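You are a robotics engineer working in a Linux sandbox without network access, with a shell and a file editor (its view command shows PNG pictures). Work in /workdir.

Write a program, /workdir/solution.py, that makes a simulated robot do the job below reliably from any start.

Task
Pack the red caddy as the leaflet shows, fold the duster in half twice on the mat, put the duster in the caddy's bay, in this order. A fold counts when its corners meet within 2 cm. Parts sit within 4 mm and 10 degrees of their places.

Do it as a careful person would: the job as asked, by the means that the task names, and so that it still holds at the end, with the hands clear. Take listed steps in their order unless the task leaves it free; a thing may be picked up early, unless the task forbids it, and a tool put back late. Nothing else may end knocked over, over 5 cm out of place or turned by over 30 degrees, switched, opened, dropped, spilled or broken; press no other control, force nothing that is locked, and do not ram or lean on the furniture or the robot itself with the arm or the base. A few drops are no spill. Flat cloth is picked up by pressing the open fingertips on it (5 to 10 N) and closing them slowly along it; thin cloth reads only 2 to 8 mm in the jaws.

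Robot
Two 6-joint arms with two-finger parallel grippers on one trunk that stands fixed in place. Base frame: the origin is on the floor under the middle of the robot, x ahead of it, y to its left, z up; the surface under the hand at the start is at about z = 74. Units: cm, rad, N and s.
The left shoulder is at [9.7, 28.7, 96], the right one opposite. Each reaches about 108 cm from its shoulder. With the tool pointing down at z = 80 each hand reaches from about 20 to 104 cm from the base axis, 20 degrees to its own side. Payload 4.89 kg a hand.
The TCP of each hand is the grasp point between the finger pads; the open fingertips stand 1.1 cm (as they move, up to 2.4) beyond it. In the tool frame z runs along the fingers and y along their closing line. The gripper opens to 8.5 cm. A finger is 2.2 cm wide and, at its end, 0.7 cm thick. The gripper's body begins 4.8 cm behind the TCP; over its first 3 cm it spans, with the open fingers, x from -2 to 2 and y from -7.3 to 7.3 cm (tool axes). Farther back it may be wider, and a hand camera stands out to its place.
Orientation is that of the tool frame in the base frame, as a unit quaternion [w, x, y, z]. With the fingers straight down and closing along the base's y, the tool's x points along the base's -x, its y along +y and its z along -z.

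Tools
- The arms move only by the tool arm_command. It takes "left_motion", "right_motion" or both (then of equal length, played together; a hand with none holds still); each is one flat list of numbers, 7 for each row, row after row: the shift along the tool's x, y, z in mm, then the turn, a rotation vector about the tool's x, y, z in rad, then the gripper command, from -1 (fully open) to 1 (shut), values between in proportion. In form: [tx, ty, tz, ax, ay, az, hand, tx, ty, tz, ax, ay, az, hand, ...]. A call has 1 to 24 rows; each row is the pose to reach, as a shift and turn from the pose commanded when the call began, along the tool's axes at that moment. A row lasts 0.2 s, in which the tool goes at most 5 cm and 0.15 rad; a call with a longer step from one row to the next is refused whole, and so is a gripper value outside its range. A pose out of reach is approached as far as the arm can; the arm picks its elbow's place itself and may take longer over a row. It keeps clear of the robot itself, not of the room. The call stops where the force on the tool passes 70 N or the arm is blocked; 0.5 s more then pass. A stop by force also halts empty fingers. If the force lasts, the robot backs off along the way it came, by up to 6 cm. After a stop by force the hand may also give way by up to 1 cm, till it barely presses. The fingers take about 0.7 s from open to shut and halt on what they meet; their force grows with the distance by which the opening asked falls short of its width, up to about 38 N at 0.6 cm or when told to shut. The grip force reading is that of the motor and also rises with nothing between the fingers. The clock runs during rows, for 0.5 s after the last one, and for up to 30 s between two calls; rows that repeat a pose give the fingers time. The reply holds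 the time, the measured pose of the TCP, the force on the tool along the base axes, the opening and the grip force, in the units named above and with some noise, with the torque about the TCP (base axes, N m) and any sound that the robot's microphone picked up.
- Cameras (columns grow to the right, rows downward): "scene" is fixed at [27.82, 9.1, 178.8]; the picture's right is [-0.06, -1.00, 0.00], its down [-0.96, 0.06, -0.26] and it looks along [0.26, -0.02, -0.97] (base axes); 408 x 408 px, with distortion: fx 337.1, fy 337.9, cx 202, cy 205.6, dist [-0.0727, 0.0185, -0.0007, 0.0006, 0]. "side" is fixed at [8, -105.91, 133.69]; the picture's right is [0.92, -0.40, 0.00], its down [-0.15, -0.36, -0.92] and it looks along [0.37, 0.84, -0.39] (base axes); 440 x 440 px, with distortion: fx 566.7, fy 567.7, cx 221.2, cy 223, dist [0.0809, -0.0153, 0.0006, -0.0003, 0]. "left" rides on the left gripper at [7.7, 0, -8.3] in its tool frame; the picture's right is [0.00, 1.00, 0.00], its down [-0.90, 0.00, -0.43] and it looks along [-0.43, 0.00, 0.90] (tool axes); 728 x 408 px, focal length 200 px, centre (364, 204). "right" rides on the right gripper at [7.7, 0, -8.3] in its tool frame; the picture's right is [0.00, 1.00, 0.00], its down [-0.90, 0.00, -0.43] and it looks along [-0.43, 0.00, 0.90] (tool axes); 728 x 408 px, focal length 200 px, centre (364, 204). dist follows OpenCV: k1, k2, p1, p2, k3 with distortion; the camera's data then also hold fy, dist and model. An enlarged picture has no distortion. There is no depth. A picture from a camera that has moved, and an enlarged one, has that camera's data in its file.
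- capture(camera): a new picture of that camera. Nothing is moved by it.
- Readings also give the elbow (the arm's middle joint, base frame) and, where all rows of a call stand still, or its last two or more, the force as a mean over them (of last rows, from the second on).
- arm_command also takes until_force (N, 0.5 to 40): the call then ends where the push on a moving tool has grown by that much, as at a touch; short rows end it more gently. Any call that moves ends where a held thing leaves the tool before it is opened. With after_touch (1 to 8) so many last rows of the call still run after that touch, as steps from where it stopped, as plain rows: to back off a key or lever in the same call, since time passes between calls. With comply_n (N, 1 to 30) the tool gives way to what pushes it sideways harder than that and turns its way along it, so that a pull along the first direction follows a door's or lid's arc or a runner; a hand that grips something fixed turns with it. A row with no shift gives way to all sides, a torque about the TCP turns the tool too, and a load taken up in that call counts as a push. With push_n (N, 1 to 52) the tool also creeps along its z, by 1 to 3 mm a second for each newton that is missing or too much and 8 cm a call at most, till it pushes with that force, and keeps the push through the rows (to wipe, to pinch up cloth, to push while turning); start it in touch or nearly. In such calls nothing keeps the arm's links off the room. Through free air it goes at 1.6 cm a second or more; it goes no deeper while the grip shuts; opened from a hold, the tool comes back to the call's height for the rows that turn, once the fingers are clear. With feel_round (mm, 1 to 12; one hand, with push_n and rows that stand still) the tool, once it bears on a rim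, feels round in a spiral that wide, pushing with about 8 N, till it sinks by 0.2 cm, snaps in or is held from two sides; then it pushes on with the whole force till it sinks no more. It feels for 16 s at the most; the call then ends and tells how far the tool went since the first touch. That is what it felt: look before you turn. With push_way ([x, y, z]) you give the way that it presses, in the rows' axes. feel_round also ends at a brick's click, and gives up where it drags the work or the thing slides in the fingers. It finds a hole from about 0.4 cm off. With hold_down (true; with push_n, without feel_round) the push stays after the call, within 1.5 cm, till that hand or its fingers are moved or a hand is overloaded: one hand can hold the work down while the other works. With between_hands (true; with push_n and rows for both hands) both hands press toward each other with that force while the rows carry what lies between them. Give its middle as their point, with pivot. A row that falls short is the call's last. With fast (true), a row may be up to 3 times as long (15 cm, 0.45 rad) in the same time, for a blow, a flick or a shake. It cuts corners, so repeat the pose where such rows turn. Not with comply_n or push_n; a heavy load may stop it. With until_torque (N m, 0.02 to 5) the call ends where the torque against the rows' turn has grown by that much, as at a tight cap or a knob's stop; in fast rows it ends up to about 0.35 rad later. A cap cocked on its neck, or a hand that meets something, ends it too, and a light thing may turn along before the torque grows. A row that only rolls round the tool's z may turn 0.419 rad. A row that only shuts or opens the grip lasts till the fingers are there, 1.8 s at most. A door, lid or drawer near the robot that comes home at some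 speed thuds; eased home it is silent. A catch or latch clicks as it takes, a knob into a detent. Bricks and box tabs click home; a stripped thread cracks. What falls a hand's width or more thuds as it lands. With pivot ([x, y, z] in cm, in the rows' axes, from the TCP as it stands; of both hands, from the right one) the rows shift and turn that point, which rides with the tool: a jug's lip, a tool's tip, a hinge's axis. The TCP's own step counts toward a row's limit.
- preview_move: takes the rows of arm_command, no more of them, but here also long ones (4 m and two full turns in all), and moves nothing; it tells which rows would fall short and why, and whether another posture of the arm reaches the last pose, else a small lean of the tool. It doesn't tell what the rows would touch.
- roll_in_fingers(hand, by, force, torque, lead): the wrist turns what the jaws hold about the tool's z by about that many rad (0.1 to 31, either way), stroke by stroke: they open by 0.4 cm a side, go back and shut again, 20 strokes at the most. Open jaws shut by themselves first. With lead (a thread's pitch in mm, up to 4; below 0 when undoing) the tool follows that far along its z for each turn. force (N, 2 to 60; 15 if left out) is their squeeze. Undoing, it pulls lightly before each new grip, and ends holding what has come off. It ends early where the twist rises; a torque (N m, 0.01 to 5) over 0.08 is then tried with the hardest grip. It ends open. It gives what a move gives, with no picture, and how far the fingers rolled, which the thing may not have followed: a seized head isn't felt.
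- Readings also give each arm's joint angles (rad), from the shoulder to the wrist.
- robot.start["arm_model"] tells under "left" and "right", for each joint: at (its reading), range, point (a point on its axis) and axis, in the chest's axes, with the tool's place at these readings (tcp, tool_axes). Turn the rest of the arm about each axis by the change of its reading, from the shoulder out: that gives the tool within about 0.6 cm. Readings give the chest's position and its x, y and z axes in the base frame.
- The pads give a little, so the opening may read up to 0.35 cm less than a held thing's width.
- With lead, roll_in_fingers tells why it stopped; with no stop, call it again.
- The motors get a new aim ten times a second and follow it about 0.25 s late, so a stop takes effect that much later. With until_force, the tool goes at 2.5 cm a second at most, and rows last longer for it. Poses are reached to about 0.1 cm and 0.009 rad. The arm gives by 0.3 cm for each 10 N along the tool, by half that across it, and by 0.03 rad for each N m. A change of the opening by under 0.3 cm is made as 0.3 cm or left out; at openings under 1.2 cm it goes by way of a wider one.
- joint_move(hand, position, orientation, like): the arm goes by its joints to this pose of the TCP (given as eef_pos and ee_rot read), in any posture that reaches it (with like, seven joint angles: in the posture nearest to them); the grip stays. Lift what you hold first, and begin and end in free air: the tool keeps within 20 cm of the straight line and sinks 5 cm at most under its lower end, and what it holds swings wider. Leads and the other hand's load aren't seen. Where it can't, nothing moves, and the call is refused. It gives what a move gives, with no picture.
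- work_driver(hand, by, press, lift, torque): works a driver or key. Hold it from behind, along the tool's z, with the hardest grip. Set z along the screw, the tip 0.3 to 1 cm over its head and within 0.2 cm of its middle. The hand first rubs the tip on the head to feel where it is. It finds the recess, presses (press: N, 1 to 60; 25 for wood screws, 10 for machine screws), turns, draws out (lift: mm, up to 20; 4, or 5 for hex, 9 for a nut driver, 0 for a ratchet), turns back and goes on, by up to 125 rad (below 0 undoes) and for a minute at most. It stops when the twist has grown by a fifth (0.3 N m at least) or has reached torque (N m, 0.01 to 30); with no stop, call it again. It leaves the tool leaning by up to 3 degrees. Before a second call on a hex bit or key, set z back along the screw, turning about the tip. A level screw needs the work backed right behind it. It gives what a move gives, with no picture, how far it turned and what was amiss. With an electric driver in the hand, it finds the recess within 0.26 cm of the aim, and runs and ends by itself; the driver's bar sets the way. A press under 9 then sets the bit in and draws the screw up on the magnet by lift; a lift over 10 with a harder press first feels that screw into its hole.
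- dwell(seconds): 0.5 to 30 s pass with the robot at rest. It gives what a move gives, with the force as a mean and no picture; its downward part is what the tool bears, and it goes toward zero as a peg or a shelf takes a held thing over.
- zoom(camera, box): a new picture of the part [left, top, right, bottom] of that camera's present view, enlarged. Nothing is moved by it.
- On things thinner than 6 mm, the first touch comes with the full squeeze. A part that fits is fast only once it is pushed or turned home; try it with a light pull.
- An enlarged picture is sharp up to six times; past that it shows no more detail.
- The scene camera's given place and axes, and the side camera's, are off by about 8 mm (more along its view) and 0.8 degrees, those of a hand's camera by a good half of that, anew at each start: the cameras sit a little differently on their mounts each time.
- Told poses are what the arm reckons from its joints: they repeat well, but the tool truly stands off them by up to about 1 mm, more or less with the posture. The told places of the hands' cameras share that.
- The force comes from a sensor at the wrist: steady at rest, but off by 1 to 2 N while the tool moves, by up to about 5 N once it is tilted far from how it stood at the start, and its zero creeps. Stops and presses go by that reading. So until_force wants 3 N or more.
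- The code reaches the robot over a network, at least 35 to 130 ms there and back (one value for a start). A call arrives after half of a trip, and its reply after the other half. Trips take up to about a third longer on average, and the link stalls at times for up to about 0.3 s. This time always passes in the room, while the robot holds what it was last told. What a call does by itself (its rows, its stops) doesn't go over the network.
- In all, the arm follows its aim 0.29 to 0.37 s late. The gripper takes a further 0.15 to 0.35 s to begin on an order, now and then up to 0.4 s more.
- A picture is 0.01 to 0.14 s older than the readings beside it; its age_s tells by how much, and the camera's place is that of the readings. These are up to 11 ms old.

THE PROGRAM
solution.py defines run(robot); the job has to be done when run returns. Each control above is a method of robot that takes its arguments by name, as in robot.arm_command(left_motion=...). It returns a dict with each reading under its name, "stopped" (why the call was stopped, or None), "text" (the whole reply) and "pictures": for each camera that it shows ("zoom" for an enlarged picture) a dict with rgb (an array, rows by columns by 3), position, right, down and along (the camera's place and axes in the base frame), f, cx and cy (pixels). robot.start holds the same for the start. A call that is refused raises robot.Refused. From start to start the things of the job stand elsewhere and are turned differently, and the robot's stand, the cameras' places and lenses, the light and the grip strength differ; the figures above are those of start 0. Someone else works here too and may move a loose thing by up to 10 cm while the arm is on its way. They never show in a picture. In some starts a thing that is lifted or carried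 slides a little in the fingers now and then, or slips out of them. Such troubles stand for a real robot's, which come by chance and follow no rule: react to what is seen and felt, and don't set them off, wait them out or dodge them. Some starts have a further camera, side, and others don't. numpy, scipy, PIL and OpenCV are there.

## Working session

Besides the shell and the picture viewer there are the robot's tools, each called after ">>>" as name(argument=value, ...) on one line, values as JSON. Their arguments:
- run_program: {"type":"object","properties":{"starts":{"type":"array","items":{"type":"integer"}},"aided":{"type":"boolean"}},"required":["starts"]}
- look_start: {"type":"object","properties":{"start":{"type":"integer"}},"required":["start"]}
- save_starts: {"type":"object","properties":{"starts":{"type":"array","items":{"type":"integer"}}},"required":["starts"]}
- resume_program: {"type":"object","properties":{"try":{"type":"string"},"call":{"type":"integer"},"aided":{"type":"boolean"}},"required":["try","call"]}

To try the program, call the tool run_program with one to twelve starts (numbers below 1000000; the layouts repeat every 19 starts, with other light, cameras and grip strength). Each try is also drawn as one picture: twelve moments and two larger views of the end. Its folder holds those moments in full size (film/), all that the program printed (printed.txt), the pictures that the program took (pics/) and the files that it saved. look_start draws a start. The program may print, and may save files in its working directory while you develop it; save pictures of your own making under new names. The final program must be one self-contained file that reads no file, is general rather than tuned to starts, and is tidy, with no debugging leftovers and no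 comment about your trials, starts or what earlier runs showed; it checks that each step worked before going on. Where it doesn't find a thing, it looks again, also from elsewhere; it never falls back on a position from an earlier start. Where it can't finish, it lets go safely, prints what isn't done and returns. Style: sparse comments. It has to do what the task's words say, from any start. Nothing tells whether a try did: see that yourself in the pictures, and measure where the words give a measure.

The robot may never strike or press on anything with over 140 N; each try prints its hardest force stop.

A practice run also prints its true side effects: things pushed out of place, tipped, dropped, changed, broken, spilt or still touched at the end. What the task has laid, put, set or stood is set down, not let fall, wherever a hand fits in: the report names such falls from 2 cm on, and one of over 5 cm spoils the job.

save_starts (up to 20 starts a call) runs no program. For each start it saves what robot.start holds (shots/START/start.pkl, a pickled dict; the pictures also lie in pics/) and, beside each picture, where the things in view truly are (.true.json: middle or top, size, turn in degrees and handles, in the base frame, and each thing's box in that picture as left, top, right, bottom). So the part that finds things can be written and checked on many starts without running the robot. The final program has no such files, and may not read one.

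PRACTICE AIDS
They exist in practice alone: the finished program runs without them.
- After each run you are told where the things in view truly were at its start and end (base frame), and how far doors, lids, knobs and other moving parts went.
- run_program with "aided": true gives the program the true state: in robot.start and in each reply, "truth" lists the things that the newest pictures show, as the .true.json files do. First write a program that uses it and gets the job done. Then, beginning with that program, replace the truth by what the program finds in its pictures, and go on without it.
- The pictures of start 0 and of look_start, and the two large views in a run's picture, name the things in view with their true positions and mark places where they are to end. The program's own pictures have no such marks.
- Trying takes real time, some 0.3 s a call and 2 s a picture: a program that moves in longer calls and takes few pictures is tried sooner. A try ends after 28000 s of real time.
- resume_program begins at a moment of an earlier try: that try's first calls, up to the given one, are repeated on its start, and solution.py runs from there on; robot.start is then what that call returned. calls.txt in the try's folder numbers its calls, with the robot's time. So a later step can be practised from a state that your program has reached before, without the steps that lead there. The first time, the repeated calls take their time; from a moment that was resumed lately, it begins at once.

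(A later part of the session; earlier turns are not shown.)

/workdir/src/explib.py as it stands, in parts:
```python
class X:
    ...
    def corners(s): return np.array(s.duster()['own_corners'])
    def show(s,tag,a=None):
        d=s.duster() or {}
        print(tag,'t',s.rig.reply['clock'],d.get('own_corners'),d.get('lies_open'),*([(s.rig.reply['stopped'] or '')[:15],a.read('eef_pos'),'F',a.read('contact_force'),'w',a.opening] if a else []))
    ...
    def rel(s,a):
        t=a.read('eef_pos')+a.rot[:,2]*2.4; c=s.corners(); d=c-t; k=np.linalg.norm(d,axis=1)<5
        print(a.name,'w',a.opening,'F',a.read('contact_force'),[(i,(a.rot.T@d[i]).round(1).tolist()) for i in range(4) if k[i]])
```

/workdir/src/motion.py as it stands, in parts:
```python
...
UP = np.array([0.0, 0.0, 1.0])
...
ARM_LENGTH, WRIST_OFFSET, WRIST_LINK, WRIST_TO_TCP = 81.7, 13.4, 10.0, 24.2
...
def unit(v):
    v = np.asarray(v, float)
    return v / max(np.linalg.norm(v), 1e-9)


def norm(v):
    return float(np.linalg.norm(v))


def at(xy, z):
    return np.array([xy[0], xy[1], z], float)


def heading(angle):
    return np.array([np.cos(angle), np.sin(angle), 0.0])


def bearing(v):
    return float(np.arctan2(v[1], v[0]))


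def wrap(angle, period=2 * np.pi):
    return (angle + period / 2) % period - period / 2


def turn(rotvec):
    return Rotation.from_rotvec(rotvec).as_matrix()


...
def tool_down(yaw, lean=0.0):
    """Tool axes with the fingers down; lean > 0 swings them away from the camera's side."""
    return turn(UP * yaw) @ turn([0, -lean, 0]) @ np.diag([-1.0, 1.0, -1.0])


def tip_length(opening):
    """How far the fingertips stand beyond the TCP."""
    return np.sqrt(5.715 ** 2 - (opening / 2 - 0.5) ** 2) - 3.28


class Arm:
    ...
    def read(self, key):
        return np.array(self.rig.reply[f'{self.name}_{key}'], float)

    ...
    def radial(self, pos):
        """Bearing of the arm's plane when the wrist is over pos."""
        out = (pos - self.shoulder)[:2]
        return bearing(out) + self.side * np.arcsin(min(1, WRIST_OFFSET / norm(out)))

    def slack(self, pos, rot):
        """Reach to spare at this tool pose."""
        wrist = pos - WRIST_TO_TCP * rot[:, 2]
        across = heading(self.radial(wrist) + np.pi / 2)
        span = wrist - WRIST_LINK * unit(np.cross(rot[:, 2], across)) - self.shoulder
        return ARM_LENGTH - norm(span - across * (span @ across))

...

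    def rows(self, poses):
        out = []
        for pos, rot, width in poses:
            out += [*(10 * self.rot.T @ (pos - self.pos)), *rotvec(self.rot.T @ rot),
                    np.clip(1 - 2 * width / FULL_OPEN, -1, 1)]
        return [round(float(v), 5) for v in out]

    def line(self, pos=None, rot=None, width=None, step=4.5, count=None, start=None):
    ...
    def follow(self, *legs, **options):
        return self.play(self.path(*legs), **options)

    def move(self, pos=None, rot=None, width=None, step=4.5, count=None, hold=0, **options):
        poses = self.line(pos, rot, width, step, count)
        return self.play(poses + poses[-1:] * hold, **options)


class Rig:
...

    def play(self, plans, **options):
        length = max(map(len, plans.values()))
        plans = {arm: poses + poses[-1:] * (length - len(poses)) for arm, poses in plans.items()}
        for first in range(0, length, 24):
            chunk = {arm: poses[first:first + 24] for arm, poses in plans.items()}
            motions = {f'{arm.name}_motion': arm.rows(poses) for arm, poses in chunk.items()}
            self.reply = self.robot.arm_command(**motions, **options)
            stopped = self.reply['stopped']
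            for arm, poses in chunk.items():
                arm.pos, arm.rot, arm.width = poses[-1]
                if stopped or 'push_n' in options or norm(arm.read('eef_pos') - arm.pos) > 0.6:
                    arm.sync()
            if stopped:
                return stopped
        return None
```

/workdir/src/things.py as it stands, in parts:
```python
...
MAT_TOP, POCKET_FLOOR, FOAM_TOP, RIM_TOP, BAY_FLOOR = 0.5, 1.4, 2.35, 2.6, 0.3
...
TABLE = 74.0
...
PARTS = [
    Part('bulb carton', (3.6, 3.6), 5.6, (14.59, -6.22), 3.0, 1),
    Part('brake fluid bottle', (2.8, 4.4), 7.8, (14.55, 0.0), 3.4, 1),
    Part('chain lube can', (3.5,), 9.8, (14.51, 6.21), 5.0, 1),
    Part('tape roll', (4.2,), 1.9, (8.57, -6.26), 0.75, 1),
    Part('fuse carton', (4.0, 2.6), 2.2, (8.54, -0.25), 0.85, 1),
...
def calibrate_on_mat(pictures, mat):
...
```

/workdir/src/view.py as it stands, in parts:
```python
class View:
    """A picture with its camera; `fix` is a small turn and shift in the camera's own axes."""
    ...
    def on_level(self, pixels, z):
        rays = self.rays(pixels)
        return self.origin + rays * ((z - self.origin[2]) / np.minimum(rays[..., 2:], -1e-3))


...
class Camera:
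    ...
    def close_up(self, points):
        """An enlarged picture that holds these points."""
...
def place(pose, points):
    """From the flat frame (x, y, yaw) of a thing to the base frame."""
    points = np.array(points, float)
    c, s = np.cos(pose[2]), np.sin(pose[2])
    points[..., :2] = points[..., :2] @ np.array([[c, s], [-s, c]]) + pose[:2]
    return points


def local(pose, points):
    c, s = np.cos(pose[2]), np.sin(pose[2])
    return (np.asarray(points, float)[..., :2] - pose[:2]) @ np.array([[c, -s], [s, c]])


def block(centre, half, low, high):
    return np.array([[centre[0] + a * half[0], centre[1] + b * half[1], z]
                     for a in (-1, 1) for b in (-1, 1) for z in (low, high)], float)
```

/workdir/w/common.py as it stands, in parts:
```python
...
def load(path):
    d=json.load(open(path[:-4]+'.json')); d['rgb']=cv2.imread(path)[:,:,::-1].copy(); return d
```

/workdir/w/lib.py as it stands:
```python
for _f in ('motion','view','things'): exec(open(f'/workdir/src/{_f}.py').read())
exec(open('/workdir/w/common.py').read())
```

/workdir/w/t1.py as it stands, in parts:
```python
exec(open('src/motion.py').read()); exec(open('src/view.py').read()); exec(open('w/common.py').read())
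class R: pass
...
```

View /workdir/w/a.png

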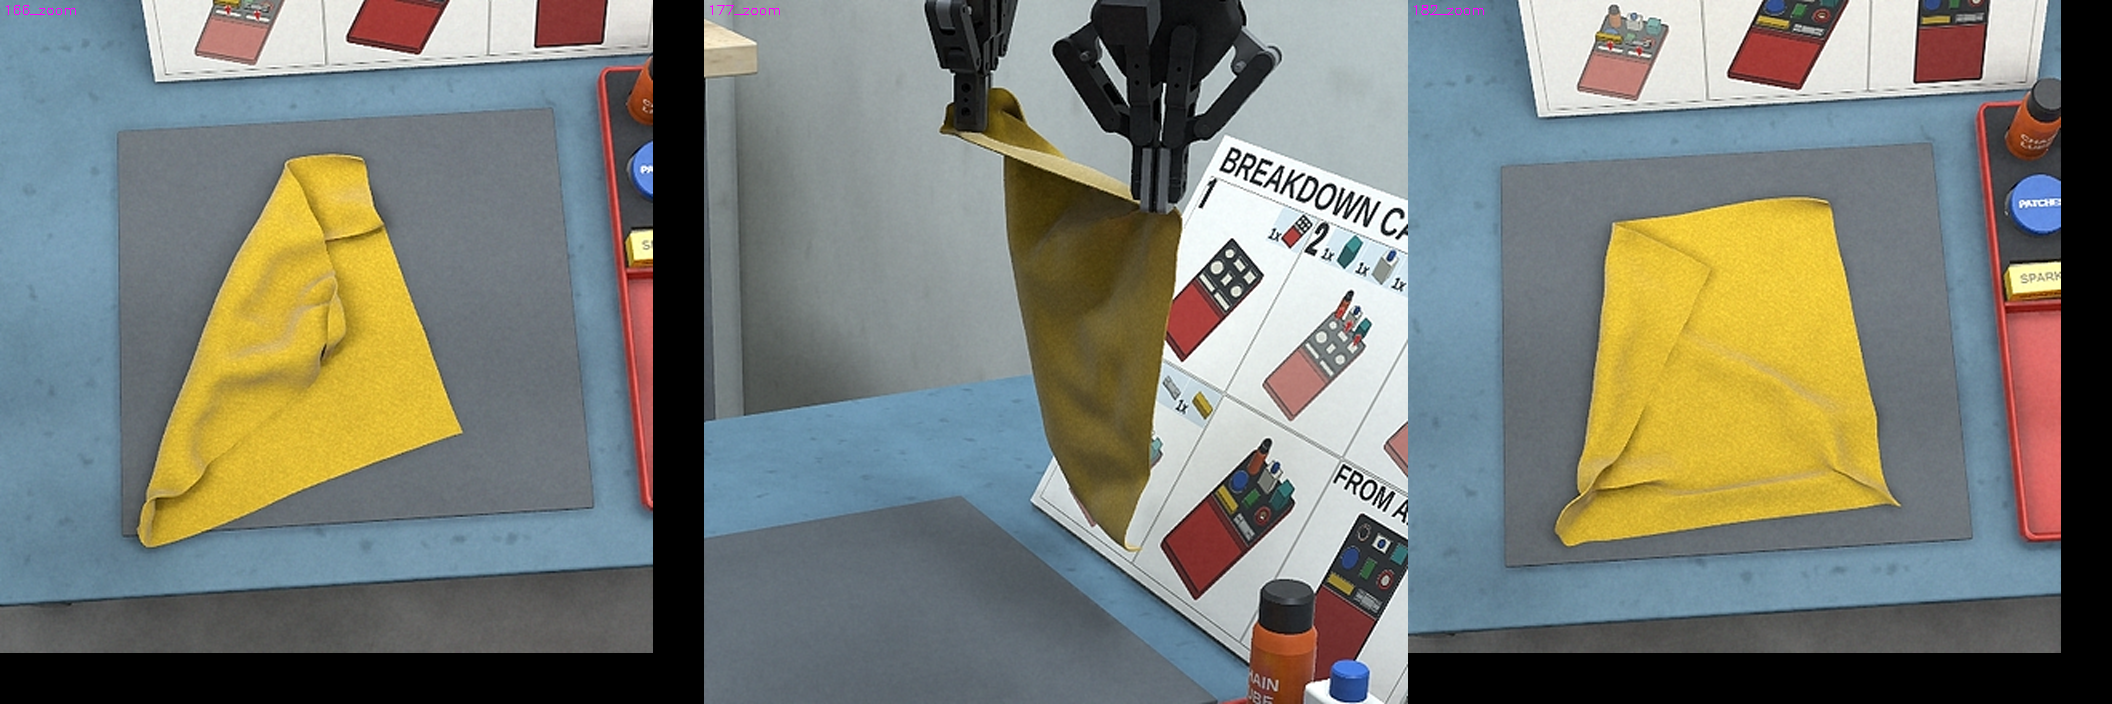

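```bash
cd /workdir && tail -32 runs/010_start0/calls.txt | cut -c1-260; ls runs/010_start0; cat w/common.py; python - <<'EOF'
import pickle
s=pickle.load(open('/workdir/shots/0/start.pkl','rb'))
print(s.keys()); print(s['arm_model']['left'])
EOF
```

```text
131 192.9 s arm_command
132 194.2 s arm_command
133 199.7 s arm_command
134 201.7 s arm_command
135 204.4 s arm_command
136 204.5 s zoom
137 204.6 s capture
138 204.7 s capture
139 204.8 s capture
140 208.2 s arm_command
141 210.3 s arm_command
142 212.3 s arm_command
143 220.3 s arm_command
144 221.8 s arm_command
145 225.3 s arm_command
146 225.4 s zoom
147 230.2 s arm_command
148 233.5 s arm_command
149 236.8 s arm_command
150 236.9 s zoom
151 240.1 s arm_command
152 242.2 s arm_command
153 244.3 s arm_command
154 249.6 s arm_command
155 254.5 s arm_command
156 254.6 s capture
157 258.0 s arm_command
158 261.7 s arm_command
159 261.8 s zoom
160 265.7 s arm_command
161 265.8 s capture
162 265.9 s zoom
calls.txt
film
film.png
pics
printed.txt
solution.py
import json,cv2,numpy as np,os,glob,pickle,sys
def load(path):
    d=json.load(open(path[:-4]+'.json')); d['rgb']=cv2.imread(path)[:,:,::-1].copy(); return d
dict_keys(['stopped', 'text', 'clock', 'left_eef_pos', 'left_ee_rot', 'left_contact_force', 'left_torque', 'left_opening', 'left_finger_force', 'left_joint angles', 'left_elbow', 'right_eef_pos', 'right_ee_rot', 'right_contact_force', 'right_torque', 'right_opening', 'right_finger_force', 'right_joint angles', 'right_elbow', 'chest position', 'chest axes', 'pictures', 'arm_model'])
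{'at': [-0.27559, 0.18239, 0.0, 1.68424, 1.8668, 1.57097, -0.27332], 'range': [[-2.96706, 2.96706], [-1.65806, 1.95477], [0.0, 0.0], [0.03491, 2.86234], [-1.15192, 4.76475], [-2.96706, 2.96706], [-3.05433, 3.05433]], 'point': [[6.0, 42.0, 0.0], [9.76, 28.72, 0.0], [9.76, 28.72, 0.0], [13.61, 43.42, 41.8], [49.69, 53.63, 30.37], [53.14, 41.41, 30.37], [62.77, 44.13, 20.37]], 'axis': [[0.0, 0.0, -1.0], [-0.2721, 0.9623, 0.0], [0.0, 0.0, 0.0], [-0.2721, 0.9623, 0.0], [0.2721, -0.9623, 0.0], [0.9623, 0.2721, 0.0002], [-0.0001, -0.0002, 1.0]], 'slides': [False, False, False, False, False, False, False], 'tcp': [62.77, 44.13, 6.16], 'tool_axes': [[-1.0, -0.0022, -0.0001], [-0.0022, 1.0, 0.0002], [0.0001, 0.0002, -1.0]]}
```

```bash
cd /workdir && python - <<'EOF'
s=open('src/motion.py').read()
s=s.replace('''    def rows(self, poses):
''','''    def leaning(self, tip, rot, spare=2.0):
        """The pose that holds the shut fingertips at `tip`, leaned outward as far as the reach asks."""
        axis = heading(self.radial(tip) - np.pi / 2)
        for lean in np.arange(0, 1.2, 0.04):
            leaned = turn(axis * lean) @ rot
            pos = tip - leaned[:, 2] * tip_length(0)
            if self.slack(pos, leaned) >= spare:
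                break
        return dict(pos=pos, rot=leaned)

    def hull(self, pos, rot):
        """Balls (x, y, z, radius) that cover the hand, its camera, the wrist and the forearm."""
        x, y, z = rot.T
        wrist = pos - WRIST_TO_TCP * z
        across = heading(self.radial(wrist) + np.pi / 2)
        knee = wrist - WRIST_LINK * unit(np.cross(z, across))
        cuff = knee + self.side * WRIST_OFFSET * across
        span = cuff - self.shoulder
        rise = np.sqrt(max(41 ** 2 - span @ span / 4, 0))
        elbow = self.shoulder + span * 0.52 + rise * unit(np.cross(span, across))
        rods = [(pos + 1.5 * z, pos - 4 * z, 2.0), (pos - 7 * z - 3.5 * y, pos - 7 * z + 3.5 * y, 2.7),
                (pos - 9 * z, wrist - 2 * z, 4.4), (pos + 7.7 * x - 9.5 * z, pos + 4 * x - 13 * z, 2.7),
                (wrist, knee, 4.5), (knee, cuff, 5.5), (cuff, elbow, 5.5)]
        return np.array([[*(a + (b - a) * t), radius] for a, b, radius in rods
                         for t in np.linspace(0, 1, int(norm(b - a) / radius) + 2)])

    def rows(self, poses):
''')
s=s.replace('''    def play(self, plans, **options):
        length''','''    def clearance(self, left, right):
        a, b = self.left.hull(*left[:2]), self.right.hull(*right[:2])
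        return float((np.linalg.norm(a[:, None, :3] - b[:, :3], axis=2) - a[:, None, 3] - b[:, 3]).min())

    def in_step(self, legs):
        """Poses for several arms that pass each of their legs at the same time."""
        plans = {arm: [] for arm in legs}
        for stage in zip(*legs.values()):
            starts = [poses[-1] if poses else None for poses in plans.values()]
            count = max(len(arm.line(**leg, start=start)) for arm, leg, start in zip(legs, stage, starts))
            for arm, leg, start in zip(legs, stage, starts):
                plans[arm] += arm.line(**{**leg, 'count': count}, start=start)
        return plans

    def together(self, legs, **options):
        return self.play(self.in_step(legs), **options)

    def play(self, plans, **options):
        length''')
open('src/motion.py','w').write(s)
EOF
cat > src/cloth.py <<'EOF'


DUSTER_SIDE = 26.4
PINCH_WIDTH, PINCH_INSET = 3.0, 1.0


def yellow(rgb):
    hsv = cv2.cvtColor(cv2.GaussianBlur(rgb, (0, 0), 0.8), cv2.COLOR_RGB2HSV)
    return ((hsv[..., 0] > 16) & (hsv[..., 0] < 38) & (hsv[..., 1] > 70)).astype(np.uint8)


class Outline:
    """The duster's silhouette, counter-clockwise in even steps."""
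    STEP = 0.25

    def __init__(self, points):
        area = cv2.contourArea(points.astype(np.float32), oriented=True)
        points = gaussian_filter1d(points if area > 0 else points[::-1], 1.0, axis=0, mode='wrap')
        closed = np.vstack([points, points[:1]])
        run = np.r_[0, np.linalg.norm(np.diff(closed, axis=0), axis=1).cumsum()]
        steps = np.arange(0, run[-1], self.STEP)
        self.points = np.stack([np.interp(steps, run, closed[:, i]) for i in (0, 1)], 1)
        moments = cv2.moments(self.points.astype(np.float32))
        self.area, self.centre = abs(area), np.array([moments['m10'], moments['m01']]) / moments['m00']

    def point(self, k, onward=0.0):
        return self.points[(k + np.round(np.divide(onward, self.STEP)).astype(int)) % len(self.points)]

    def corner(self, k, span=4.0):
        """Inner angle and inward bisector at point k."""
        ahead, behind = self.point(k, span) - self.point(k, 0.5), self.point(k, -span) - self.point(k, -0.5)
        first = np.arctan2(ahead[..., 1], ahead[..., 0])
        angle = (np.arctan2(behind[..., 1], behind[..., 0]) - first) % (2 * np.pi)
        return angle, first + angle / 2

    def tips(self, bluntest=2.6):
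        index = np.arange(len(self.points))
        bulge = np.linalg.norm(self.points - (self.point(index, 2.0) + self.point(index, -2.0)) / 2, axis=1)
        bulge[self.corner(index, 2.0)[0] > np.pi] = 0
        peaks = index[(bulge == maximum_filter1d(bulge, 21, mode='wrap')) & (bulge > 0)]
        return [k for k in peaks if self.corner(k)[0] < bluntest]

    def straight(self, k, way, tolerance=0.8):
        """How far the outline runs straight on from point k."""
        for length in np.arange(3, 45, 0.5):
            run = self.point(k, way * np.arange(1, length, 0.5)) - self.point(k, way * 1.0)
            chord = unit(run[-1])
            if np.abs(run @ [-chord[1], chord[0]]).max() > tolerance:
                break
        return length - 1


class Spot:
    """A place to pinch, with the bearing toward the cloth."""

    def __init__(self, point, inward, inset=PINCH_INSET):
        self.point, self.inward = point + inset * heading(inward)[:2], float(inward)


class Duster:
    def __init__(self, job):
        self.job, self.rig = job, job.rig
        self.arms = self.rig.left, self.rig.right

    def park(self):
        legs = {}
        for arm in self.arms:
            spot = place(self.job.mat, [-8, arm.side * 36, 99])
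            legs[arm] = [dict(pos=at(arm.pos, max(arm.pos[2], 90))), dict(pos=spot, rot=tool_down(0))]
        self.rig.together(legs)

    def outline(self, view, height=0.7):
        blobs = cv2.findContours(yellow(view.rgb), cv2.RETR_EXTERNAL, cv2.CHAIN_APPROX_NONE)[0]
        return Outline(view.on_level(max(blobs, key=cv2.contourArea)[:, 0], TABLE + height)[:, :2])

    def look(self):
        self.park()
        return self.outline(self.job.scene.close_up(place(self.job.mat, block((0, 0), (22, 22), TABLE, TABLE))))

    def pinch(self, grips, level=TABLE + MAT_TOP):
        """grips: for each arm, the point and the tool's axes."""
        def over(arm, height):
            point, rot = grips[arm]
            return at(point, level + height + 1.1 * abs(rot[2, 0])) - rot[:, 2] * tip_length(PINCH_WIDTH)

        self.rig.together({arm: [dict(pos=over(arm, 11), rot=rot, width=PINCH_WIDTH), dict(pos=over(arm, 1.5), step=3)]
                           for arm, (_, rot) in grips.items()})
        for arm in grips:
            arm.move(over(arm, -0.7), step=0.3, until_force=3)
        print('  touch', [(round(a.pos[2] - over(a, 0)[2], 2), float(a.read('contact_force')[2])) for a in grips], self.rig.reply['clock'])  #DBG
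        self.rig.together({arm: [dict(pos=arm.pos - 0.2 * UP), dict(pos=arm.pos - 0.1 * UP, width=0, count=8), dict(count=2)]
                           for arm in grips})
        print('  shut', [(a.opening, float(a.read('contact_force')[2])) for a in grips], self.rig.reply['clock'])  #DBG
        self.rig.together({arm: [dict(pos=arm.pos + 3 * UP, step=1.5)] for arm in grips})
        for arm in grips: self.job.rel(arm)  #DBG
        return all(arm.opening > 0.08 for arm in grips)

    def release(self, arms):
        self.rig.together({arm: [dict(pos=arm.pos + 0.2 * UP, width=PINCH_WIDTH, count=4), dict(count=2),
                                 dict(pos=arm.pos + 6 * UP, step=2)] for arm in arms})

    def grips_for(self, spots, later_turn=lambda facing: 0.0):
        """Which hand takes which spot, and which way round."""
        best = None
        for order in (spots, spots[::-1]):
            facing = bearing(order[0].point - order[1].point) - np.pi / 2
            for flips in product((0, 1), repeat=2):
                poses = [(at(s.point, 77), tool_down(s.inward + np.pi * flip)) for s, flip in zip(order, flips)]
                rolls = [arm.roll(*pose) for arm, pose in zip(self.arms, poses)]
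                swing = later_turn(facing)
                cost = (max(0, 6 - self.rig.clearance(*poses)) + 0.5 * sum(flips) + abs(wrap(facing - self.job.mat[2]))
                        + sum(3 * max(0, 1 - arm.slack(*pose)) + 20 * max(0, abs(roll) - 2.7, abs(roll - swing) - 2.5)
                              for arm, pose, roll in zip(self.arms, poses, rolls)))
                if best is None or cost < best[0]:
                    best = cost, facing, {arm: (pose[0][:2], pose[1]) for arm, pose in zip(self.arms, poses)}
        return best

    def lay_by_two(self, spots, centre, length, flip=False):
        mat = self.job.mat
        cost, facing, grips = self.grips_for(spots, lambda facing: wrap(mat[2] - facing))
        print('  grips', round(cost, 1), round(facing, 2), [round(a.roll(at(p, 77), r), 2) for a, (p, r) in grips.items()])  #DBG
        if not self.pinch(grips):
            self.rig.together({arm: [dict(pos=arm.pos - 2.3 * UP, step=1.5)] for arm in grips})
            return self.release(grips)
        middle, half = (spots[0].point + spots[1].point) / 2, norm(spots[0].point - spots[1].point) / 2
        way = -1 if ((centre - middle) @ heading(facing)[:2] > 0) != flip else 1
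        swing = wrap(mat[2] - facing)
        top = length + 2

        def stage(xy, height, share=1.0, step=3.0):
            yaw = facing + swing * share
            return {arm: dict(**arm.leaning(at(xy, TABLE + MAT_TOP + height) + arm.side * half * heading(yaw + np.pi / 2),
                                            turn(UP * swing * share) @ rot), step=step) for arm, (_, rot) in grips.items()}

        def along(s):
            return place(mat, [way * s, 0])

        lifted = middle + 0.7 * (centre - middle)
        stages = [stage(lifted, 0.7 * top, 0), stage(lifted, top, 0)]
        stages += [stage(lifted + (along(-18) - lifted) * t, top, t) for t in np.linspace(0, 1, 2 + int(abs(swing) / 0.3))[1:]]
        stages += stages[-1:] * 2
        self.rig.together({arm: [s[arm] for s in stages] for arm in grips})
        self.job.show('  hang')  #DBG
        stages = [stage(along(s), h, step=step) for s, h, step in
                  ((-13, top - 5, 2.5), (8, 6, 3), (13.2, 2.5, 2), (12.6, 0.7, 1))]
        self.rig.together({arm: [s[arm] for s in stages] for arm in grips})
        self.release(grips)

    def lay_by_one(self, spot, centre, level):
        mat = self.job.mat
        arm = self.rig.left if local(mat, spot.point)[1] > -5 else self.rig.right
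        rot = min((tool_down(spot.inward + k * np.pi) for k in (0, 1)), key=lambda r: abs(arm.roll(at(spot.point, 77), r)))
        if not self.pinch({arm: (spot.point, rot)}, level):
            return self.release([arm])
        start, end = place(mat, [10, arm.side * 24]), place(mat, [-9, -arm.side * 13])
        way = unit(end - start)
        laid = tool_down(bearing(-way) + np.pi * (heading(spot.inward) @ rot[:, 0] > 0))
        if abs(arm.roll(at(end, 77), laid)) > 2.7:
            laid = turn(UP * np.pi) @ laid
        legs = [dict(**arm.leaning(at(centre, 92), rot), step=3)]
        legs += [dict(**arm.leaning(at(xy, TABLE + MAT_TOP + h), laid), step=step, count=count) for xy, h, step, count in
                 ((start, 39, 4, 1), (start, 39, 4, 3), (start + 7 * way, 32, 2.5, 1), (end - 8 * way, 7, 3, 1), (end + way, 3, 2, 1), (end, 0.8, 1, 1))]
        arm.follow(*legs)
        self.release([arm])

    def choose(self, outline):
        """The two places most likely to lie on one hem, and how far the duster will hang from them."""
        tips = outline.tips()
        options = []
        for k in tips:
            angle, inward = outline.corner(k)
            runs = {way: outline.straight(k, way) for way in (1, -1)}
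            print('   tip', outline.point(k).round(1), round(np.degrees(angle)), runs, self.job.nearest(outline.point(k)))  #DBG
            doubt = abs(np.degrees(angle) - 88) / 15 + sum(max(0, 8 - run) / 5 for run in runs.values())
            for way, run in runs.items():
                for j in tips:
                    arc = (way * (j - k)) % len(outline.points) * outline.STEP
                    gap = norm(outline.point(j) - outline.point(k))
                    other, other_inward = outline.corner(j)
                    if 21 < gap < 28 and arc < gap + 3:
                        cost = (doubt + max(np.degrees(other) - 95, (85 - np.degrees(other)) / 3, 0) / 8
                                + abs(gap - 26) / 2 + (arc - gap) / 2)
                        options.append((cost, DUSTER_SIDE, Spot(outline.point(k), inward), Spot(outline.point(j), other_inward)))
                reach = min(run - 4, 21)
                if reach > 11:
                    j = k + way * int(reach / outline.STEP)
                    options.append((doubt + 3 + (21 - reach) / 6, 31, Spot(outline.point(k), inward),
                                    Spot(outline.point(j), outline.corner(j, 2.0)[1], 0.8)))
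        return min(options, key=lambda option: option[0], default=None)

    def sharpest(self, outline):
        k = min(outline.tips(3.0), key=lambda k: abs(outline.corner(k)[0] - 1.45) + abs(outline.corner(k, 2.0)[0] - 1.45))
        print('   sharpest', outline.point(k).round(1), self.job.nearest(outline.point(k)))  #DBG
        return Spot(outline.point(k), outline.corner(k, 2.5)[1])
EOF
cat > src/exp5.py <<'EOF'

from itertools import product
from scipy.ndimage import gaussian_filter1d, maximum_filter1d
class J(X):
    def __init__(s,robot):
        s.robot=robot; s.rig=Rig(robot); s.L=s.rig.left; s.R=s.rig.right
        s.scene=Camera(s.rig,'scene')
        t=s.truth()['mat']; s.mat=np.r_[t['top'][:2],np.radians(t['yaw']+90)]
    def truth(s): return {t['name']:t for t in s.rig.reply['truth']}
    def nearest(s,p):
        c=s.corners(); d=np.linalg.norm(c[:,:2]-p,axis=1); return int(d.argmin()),round(float(d.min()),1),float(c[d.argmin(),2])
    def quickpack(s):
        a=s.R; c=s.truth()['breakdown caddy']; caddy=np.r_[c['centre'][:2],np.radians(c['yaw']+90)]
        for part in PARTS:
          for _ in range(3):
            t=s.truth()[part.name]; c=np.array(t['centre']); yaw=np.radians(t['yaw']+90)
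            if norm(c[:2]-place(caddy,part.pocket))<4: break
            dy=0 if part.closing==1 else np.pi/2
            zg=74.5+part.grip_height+tip_length(part.width); R=tool_down(yaw+dy); R2=tool_down(caddy[2]+dy)
            g=place(caddy,part.pocket); up=zg+10.5
            a.follow(dict(pos=at(a.pos,max(a.pos[2],88))),dict(pos=at(c,88),rot=R,width=min(8.5,part.width+3)),dict(pos=at(c,zg),step=3),dict(count=1),dict(width=0),
                dict(pos=at(c,up)),dict(pos=at(g,up),rot=R2),dict(pos=at(g,zg+3)),dict(count=1),dict(pos=at(g,zg+1.1),step=1),dict(width=part.width+0.9),dict(pos=at(g,88)))
def run(robot):
    x=J(robot); d=Duster(x)
    x.quickpack(); d.park()
    v=x.scene.close_up(place(x.mat,block((4,12),(24,34),74,76))); x.scene.fix=calibrate_on_mat([v.picture],x.mat)
    o=d.outline(View(v.picture,x.scene.fix))
    x.show('begin')
    if local(x.mat,o.centre)[1]>18:
        d.lay_by_one(d.sharpest(o),o.centre,74.0)
    last=0
    for k in range(ROUNDS):
        o=d.look(); x.show(f'round {k} area {o.area:.0f}')
        if o.area>650: break
        c=d.choose(o)
        if c and c[0]<8:
            print('  pair',round(c[0],1),c[1],c[2].point.round(1),c[3].point.round(1),flush=True)
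            d.lay_by_two(c[2:],o.centre,c[1])
        else: d.lay_by_one(d.sharpest(o),o.centre,74.5)
    else:
        o=d.look(); x.show(f'end area {o.area:.0f}')
ROUNDS=5
EOF
cat src/motion.py src/view.py src/things.py src/explib.py src/cloth.py src/exp5.py > solution.py
cat > w/t3.py <<'EOF'
exec(open('/workdir/w/lib.py').read())
from itertools import product
from scipy.ndimage import gaussian_filter1d, maximum_filter1d
exec(open('/workdir/src/cloth.py').read())
class Rb: start=pickle.load(open('/workdir/shots/0/start.pkl','rb'))
class Jb:
    rig=Rig(Rb); mat=np.array([55.5,7.5,0])
    def nearest(s,p): return ''
d=Duster(Jb())
for f in ('166','182'):
    p=load(f'/workdir/runs/010_start0/pics/{f}_zoom.png'); fix=calibrate_on_mat([p],Jb.mat)
    o=d.outline(View(p,fix)); print(o.area); c=d.choose(o); print(c[:2],c[2].point,c[3].point)
    g=d.grips_for(c[2:],lambda f:wrap(-f)); print(g[:2])
r=Jb.rig; a=r.left
print(a.hull(a.pos,a.rot)[-1], a.read('elbow'))
for dy in (0.3,-0.3): print(a.roll(a.pos,tool_down(dy)))
print(a.leaning(np.array([95.,10,105]),tool_down(0)))
EOF
python w/t3.py
```

```text
442.0265411946346
   tip [68.6 11.4] 118 {1: np.float64(26.5), -1: np.float64(6.5)} 
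   tip [38.2 23.8] 70 {1: np.float64(26.5), -1: np.float64(25.5)} 
   tip [45.4 -0.8] 89 {1: np.float64(24.5), -1: np.float64(26.0)} 
   tip [68.4  5.7] 103 {1: np.float64(7.0), -1: np.float64(24.5)} 
(np.float64(0.9683030905360684), 26.4) [45.92786815  0.07240975] [38.92025336 23.138488  ]
(np.float64(0.2949449418197245), 0.2949449418197245)
559.697676377672
   tip [66.3 16.2] 107 {1: np.float64(24.0), -1: np.float64(18.0)} 
   tip [40.3 20.8] 71 {1: np.float64(26.5), -1: np.float64(14.0)} 
   tip [41.9 -4.9] 79 {1: np.float64(26.5), -1: np.float64(26.5)} 
   tip [67.  -1.4] 103 {1: np.float64(18.5), -1: np.float64(26.5)} 
(np.float64(1.4320371108096381), 26.4) [42.49170984 -4.06243176] [40.89739455 20.0603232 ]
(np.float64(0.0659957775861093), 0.06599577758610908)
[ 12.19033096  43.7454116  137.24506982   5.5       ] [ 13.61  43.41 137.79]
-0.0243304212850542
0.5756695787149458
{'pos': array([ 93.9932852 ,  10.20725975, 107.18324332]), 'rot': array([[-0.90862465,  0.01881211,  0.41718982],
       [-0.01881211,  0.99612701, -0.08588992],
       [-0.41718982, -0.08588992, -0.90475166]])}
```

```bash
cd /workdir && (nohup sh -c 'for i in 1 2 3; do sleep 60; top -b -n1 | head -14; done' > w/top.log 2>&1 &)
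```

```text
(no output)
```

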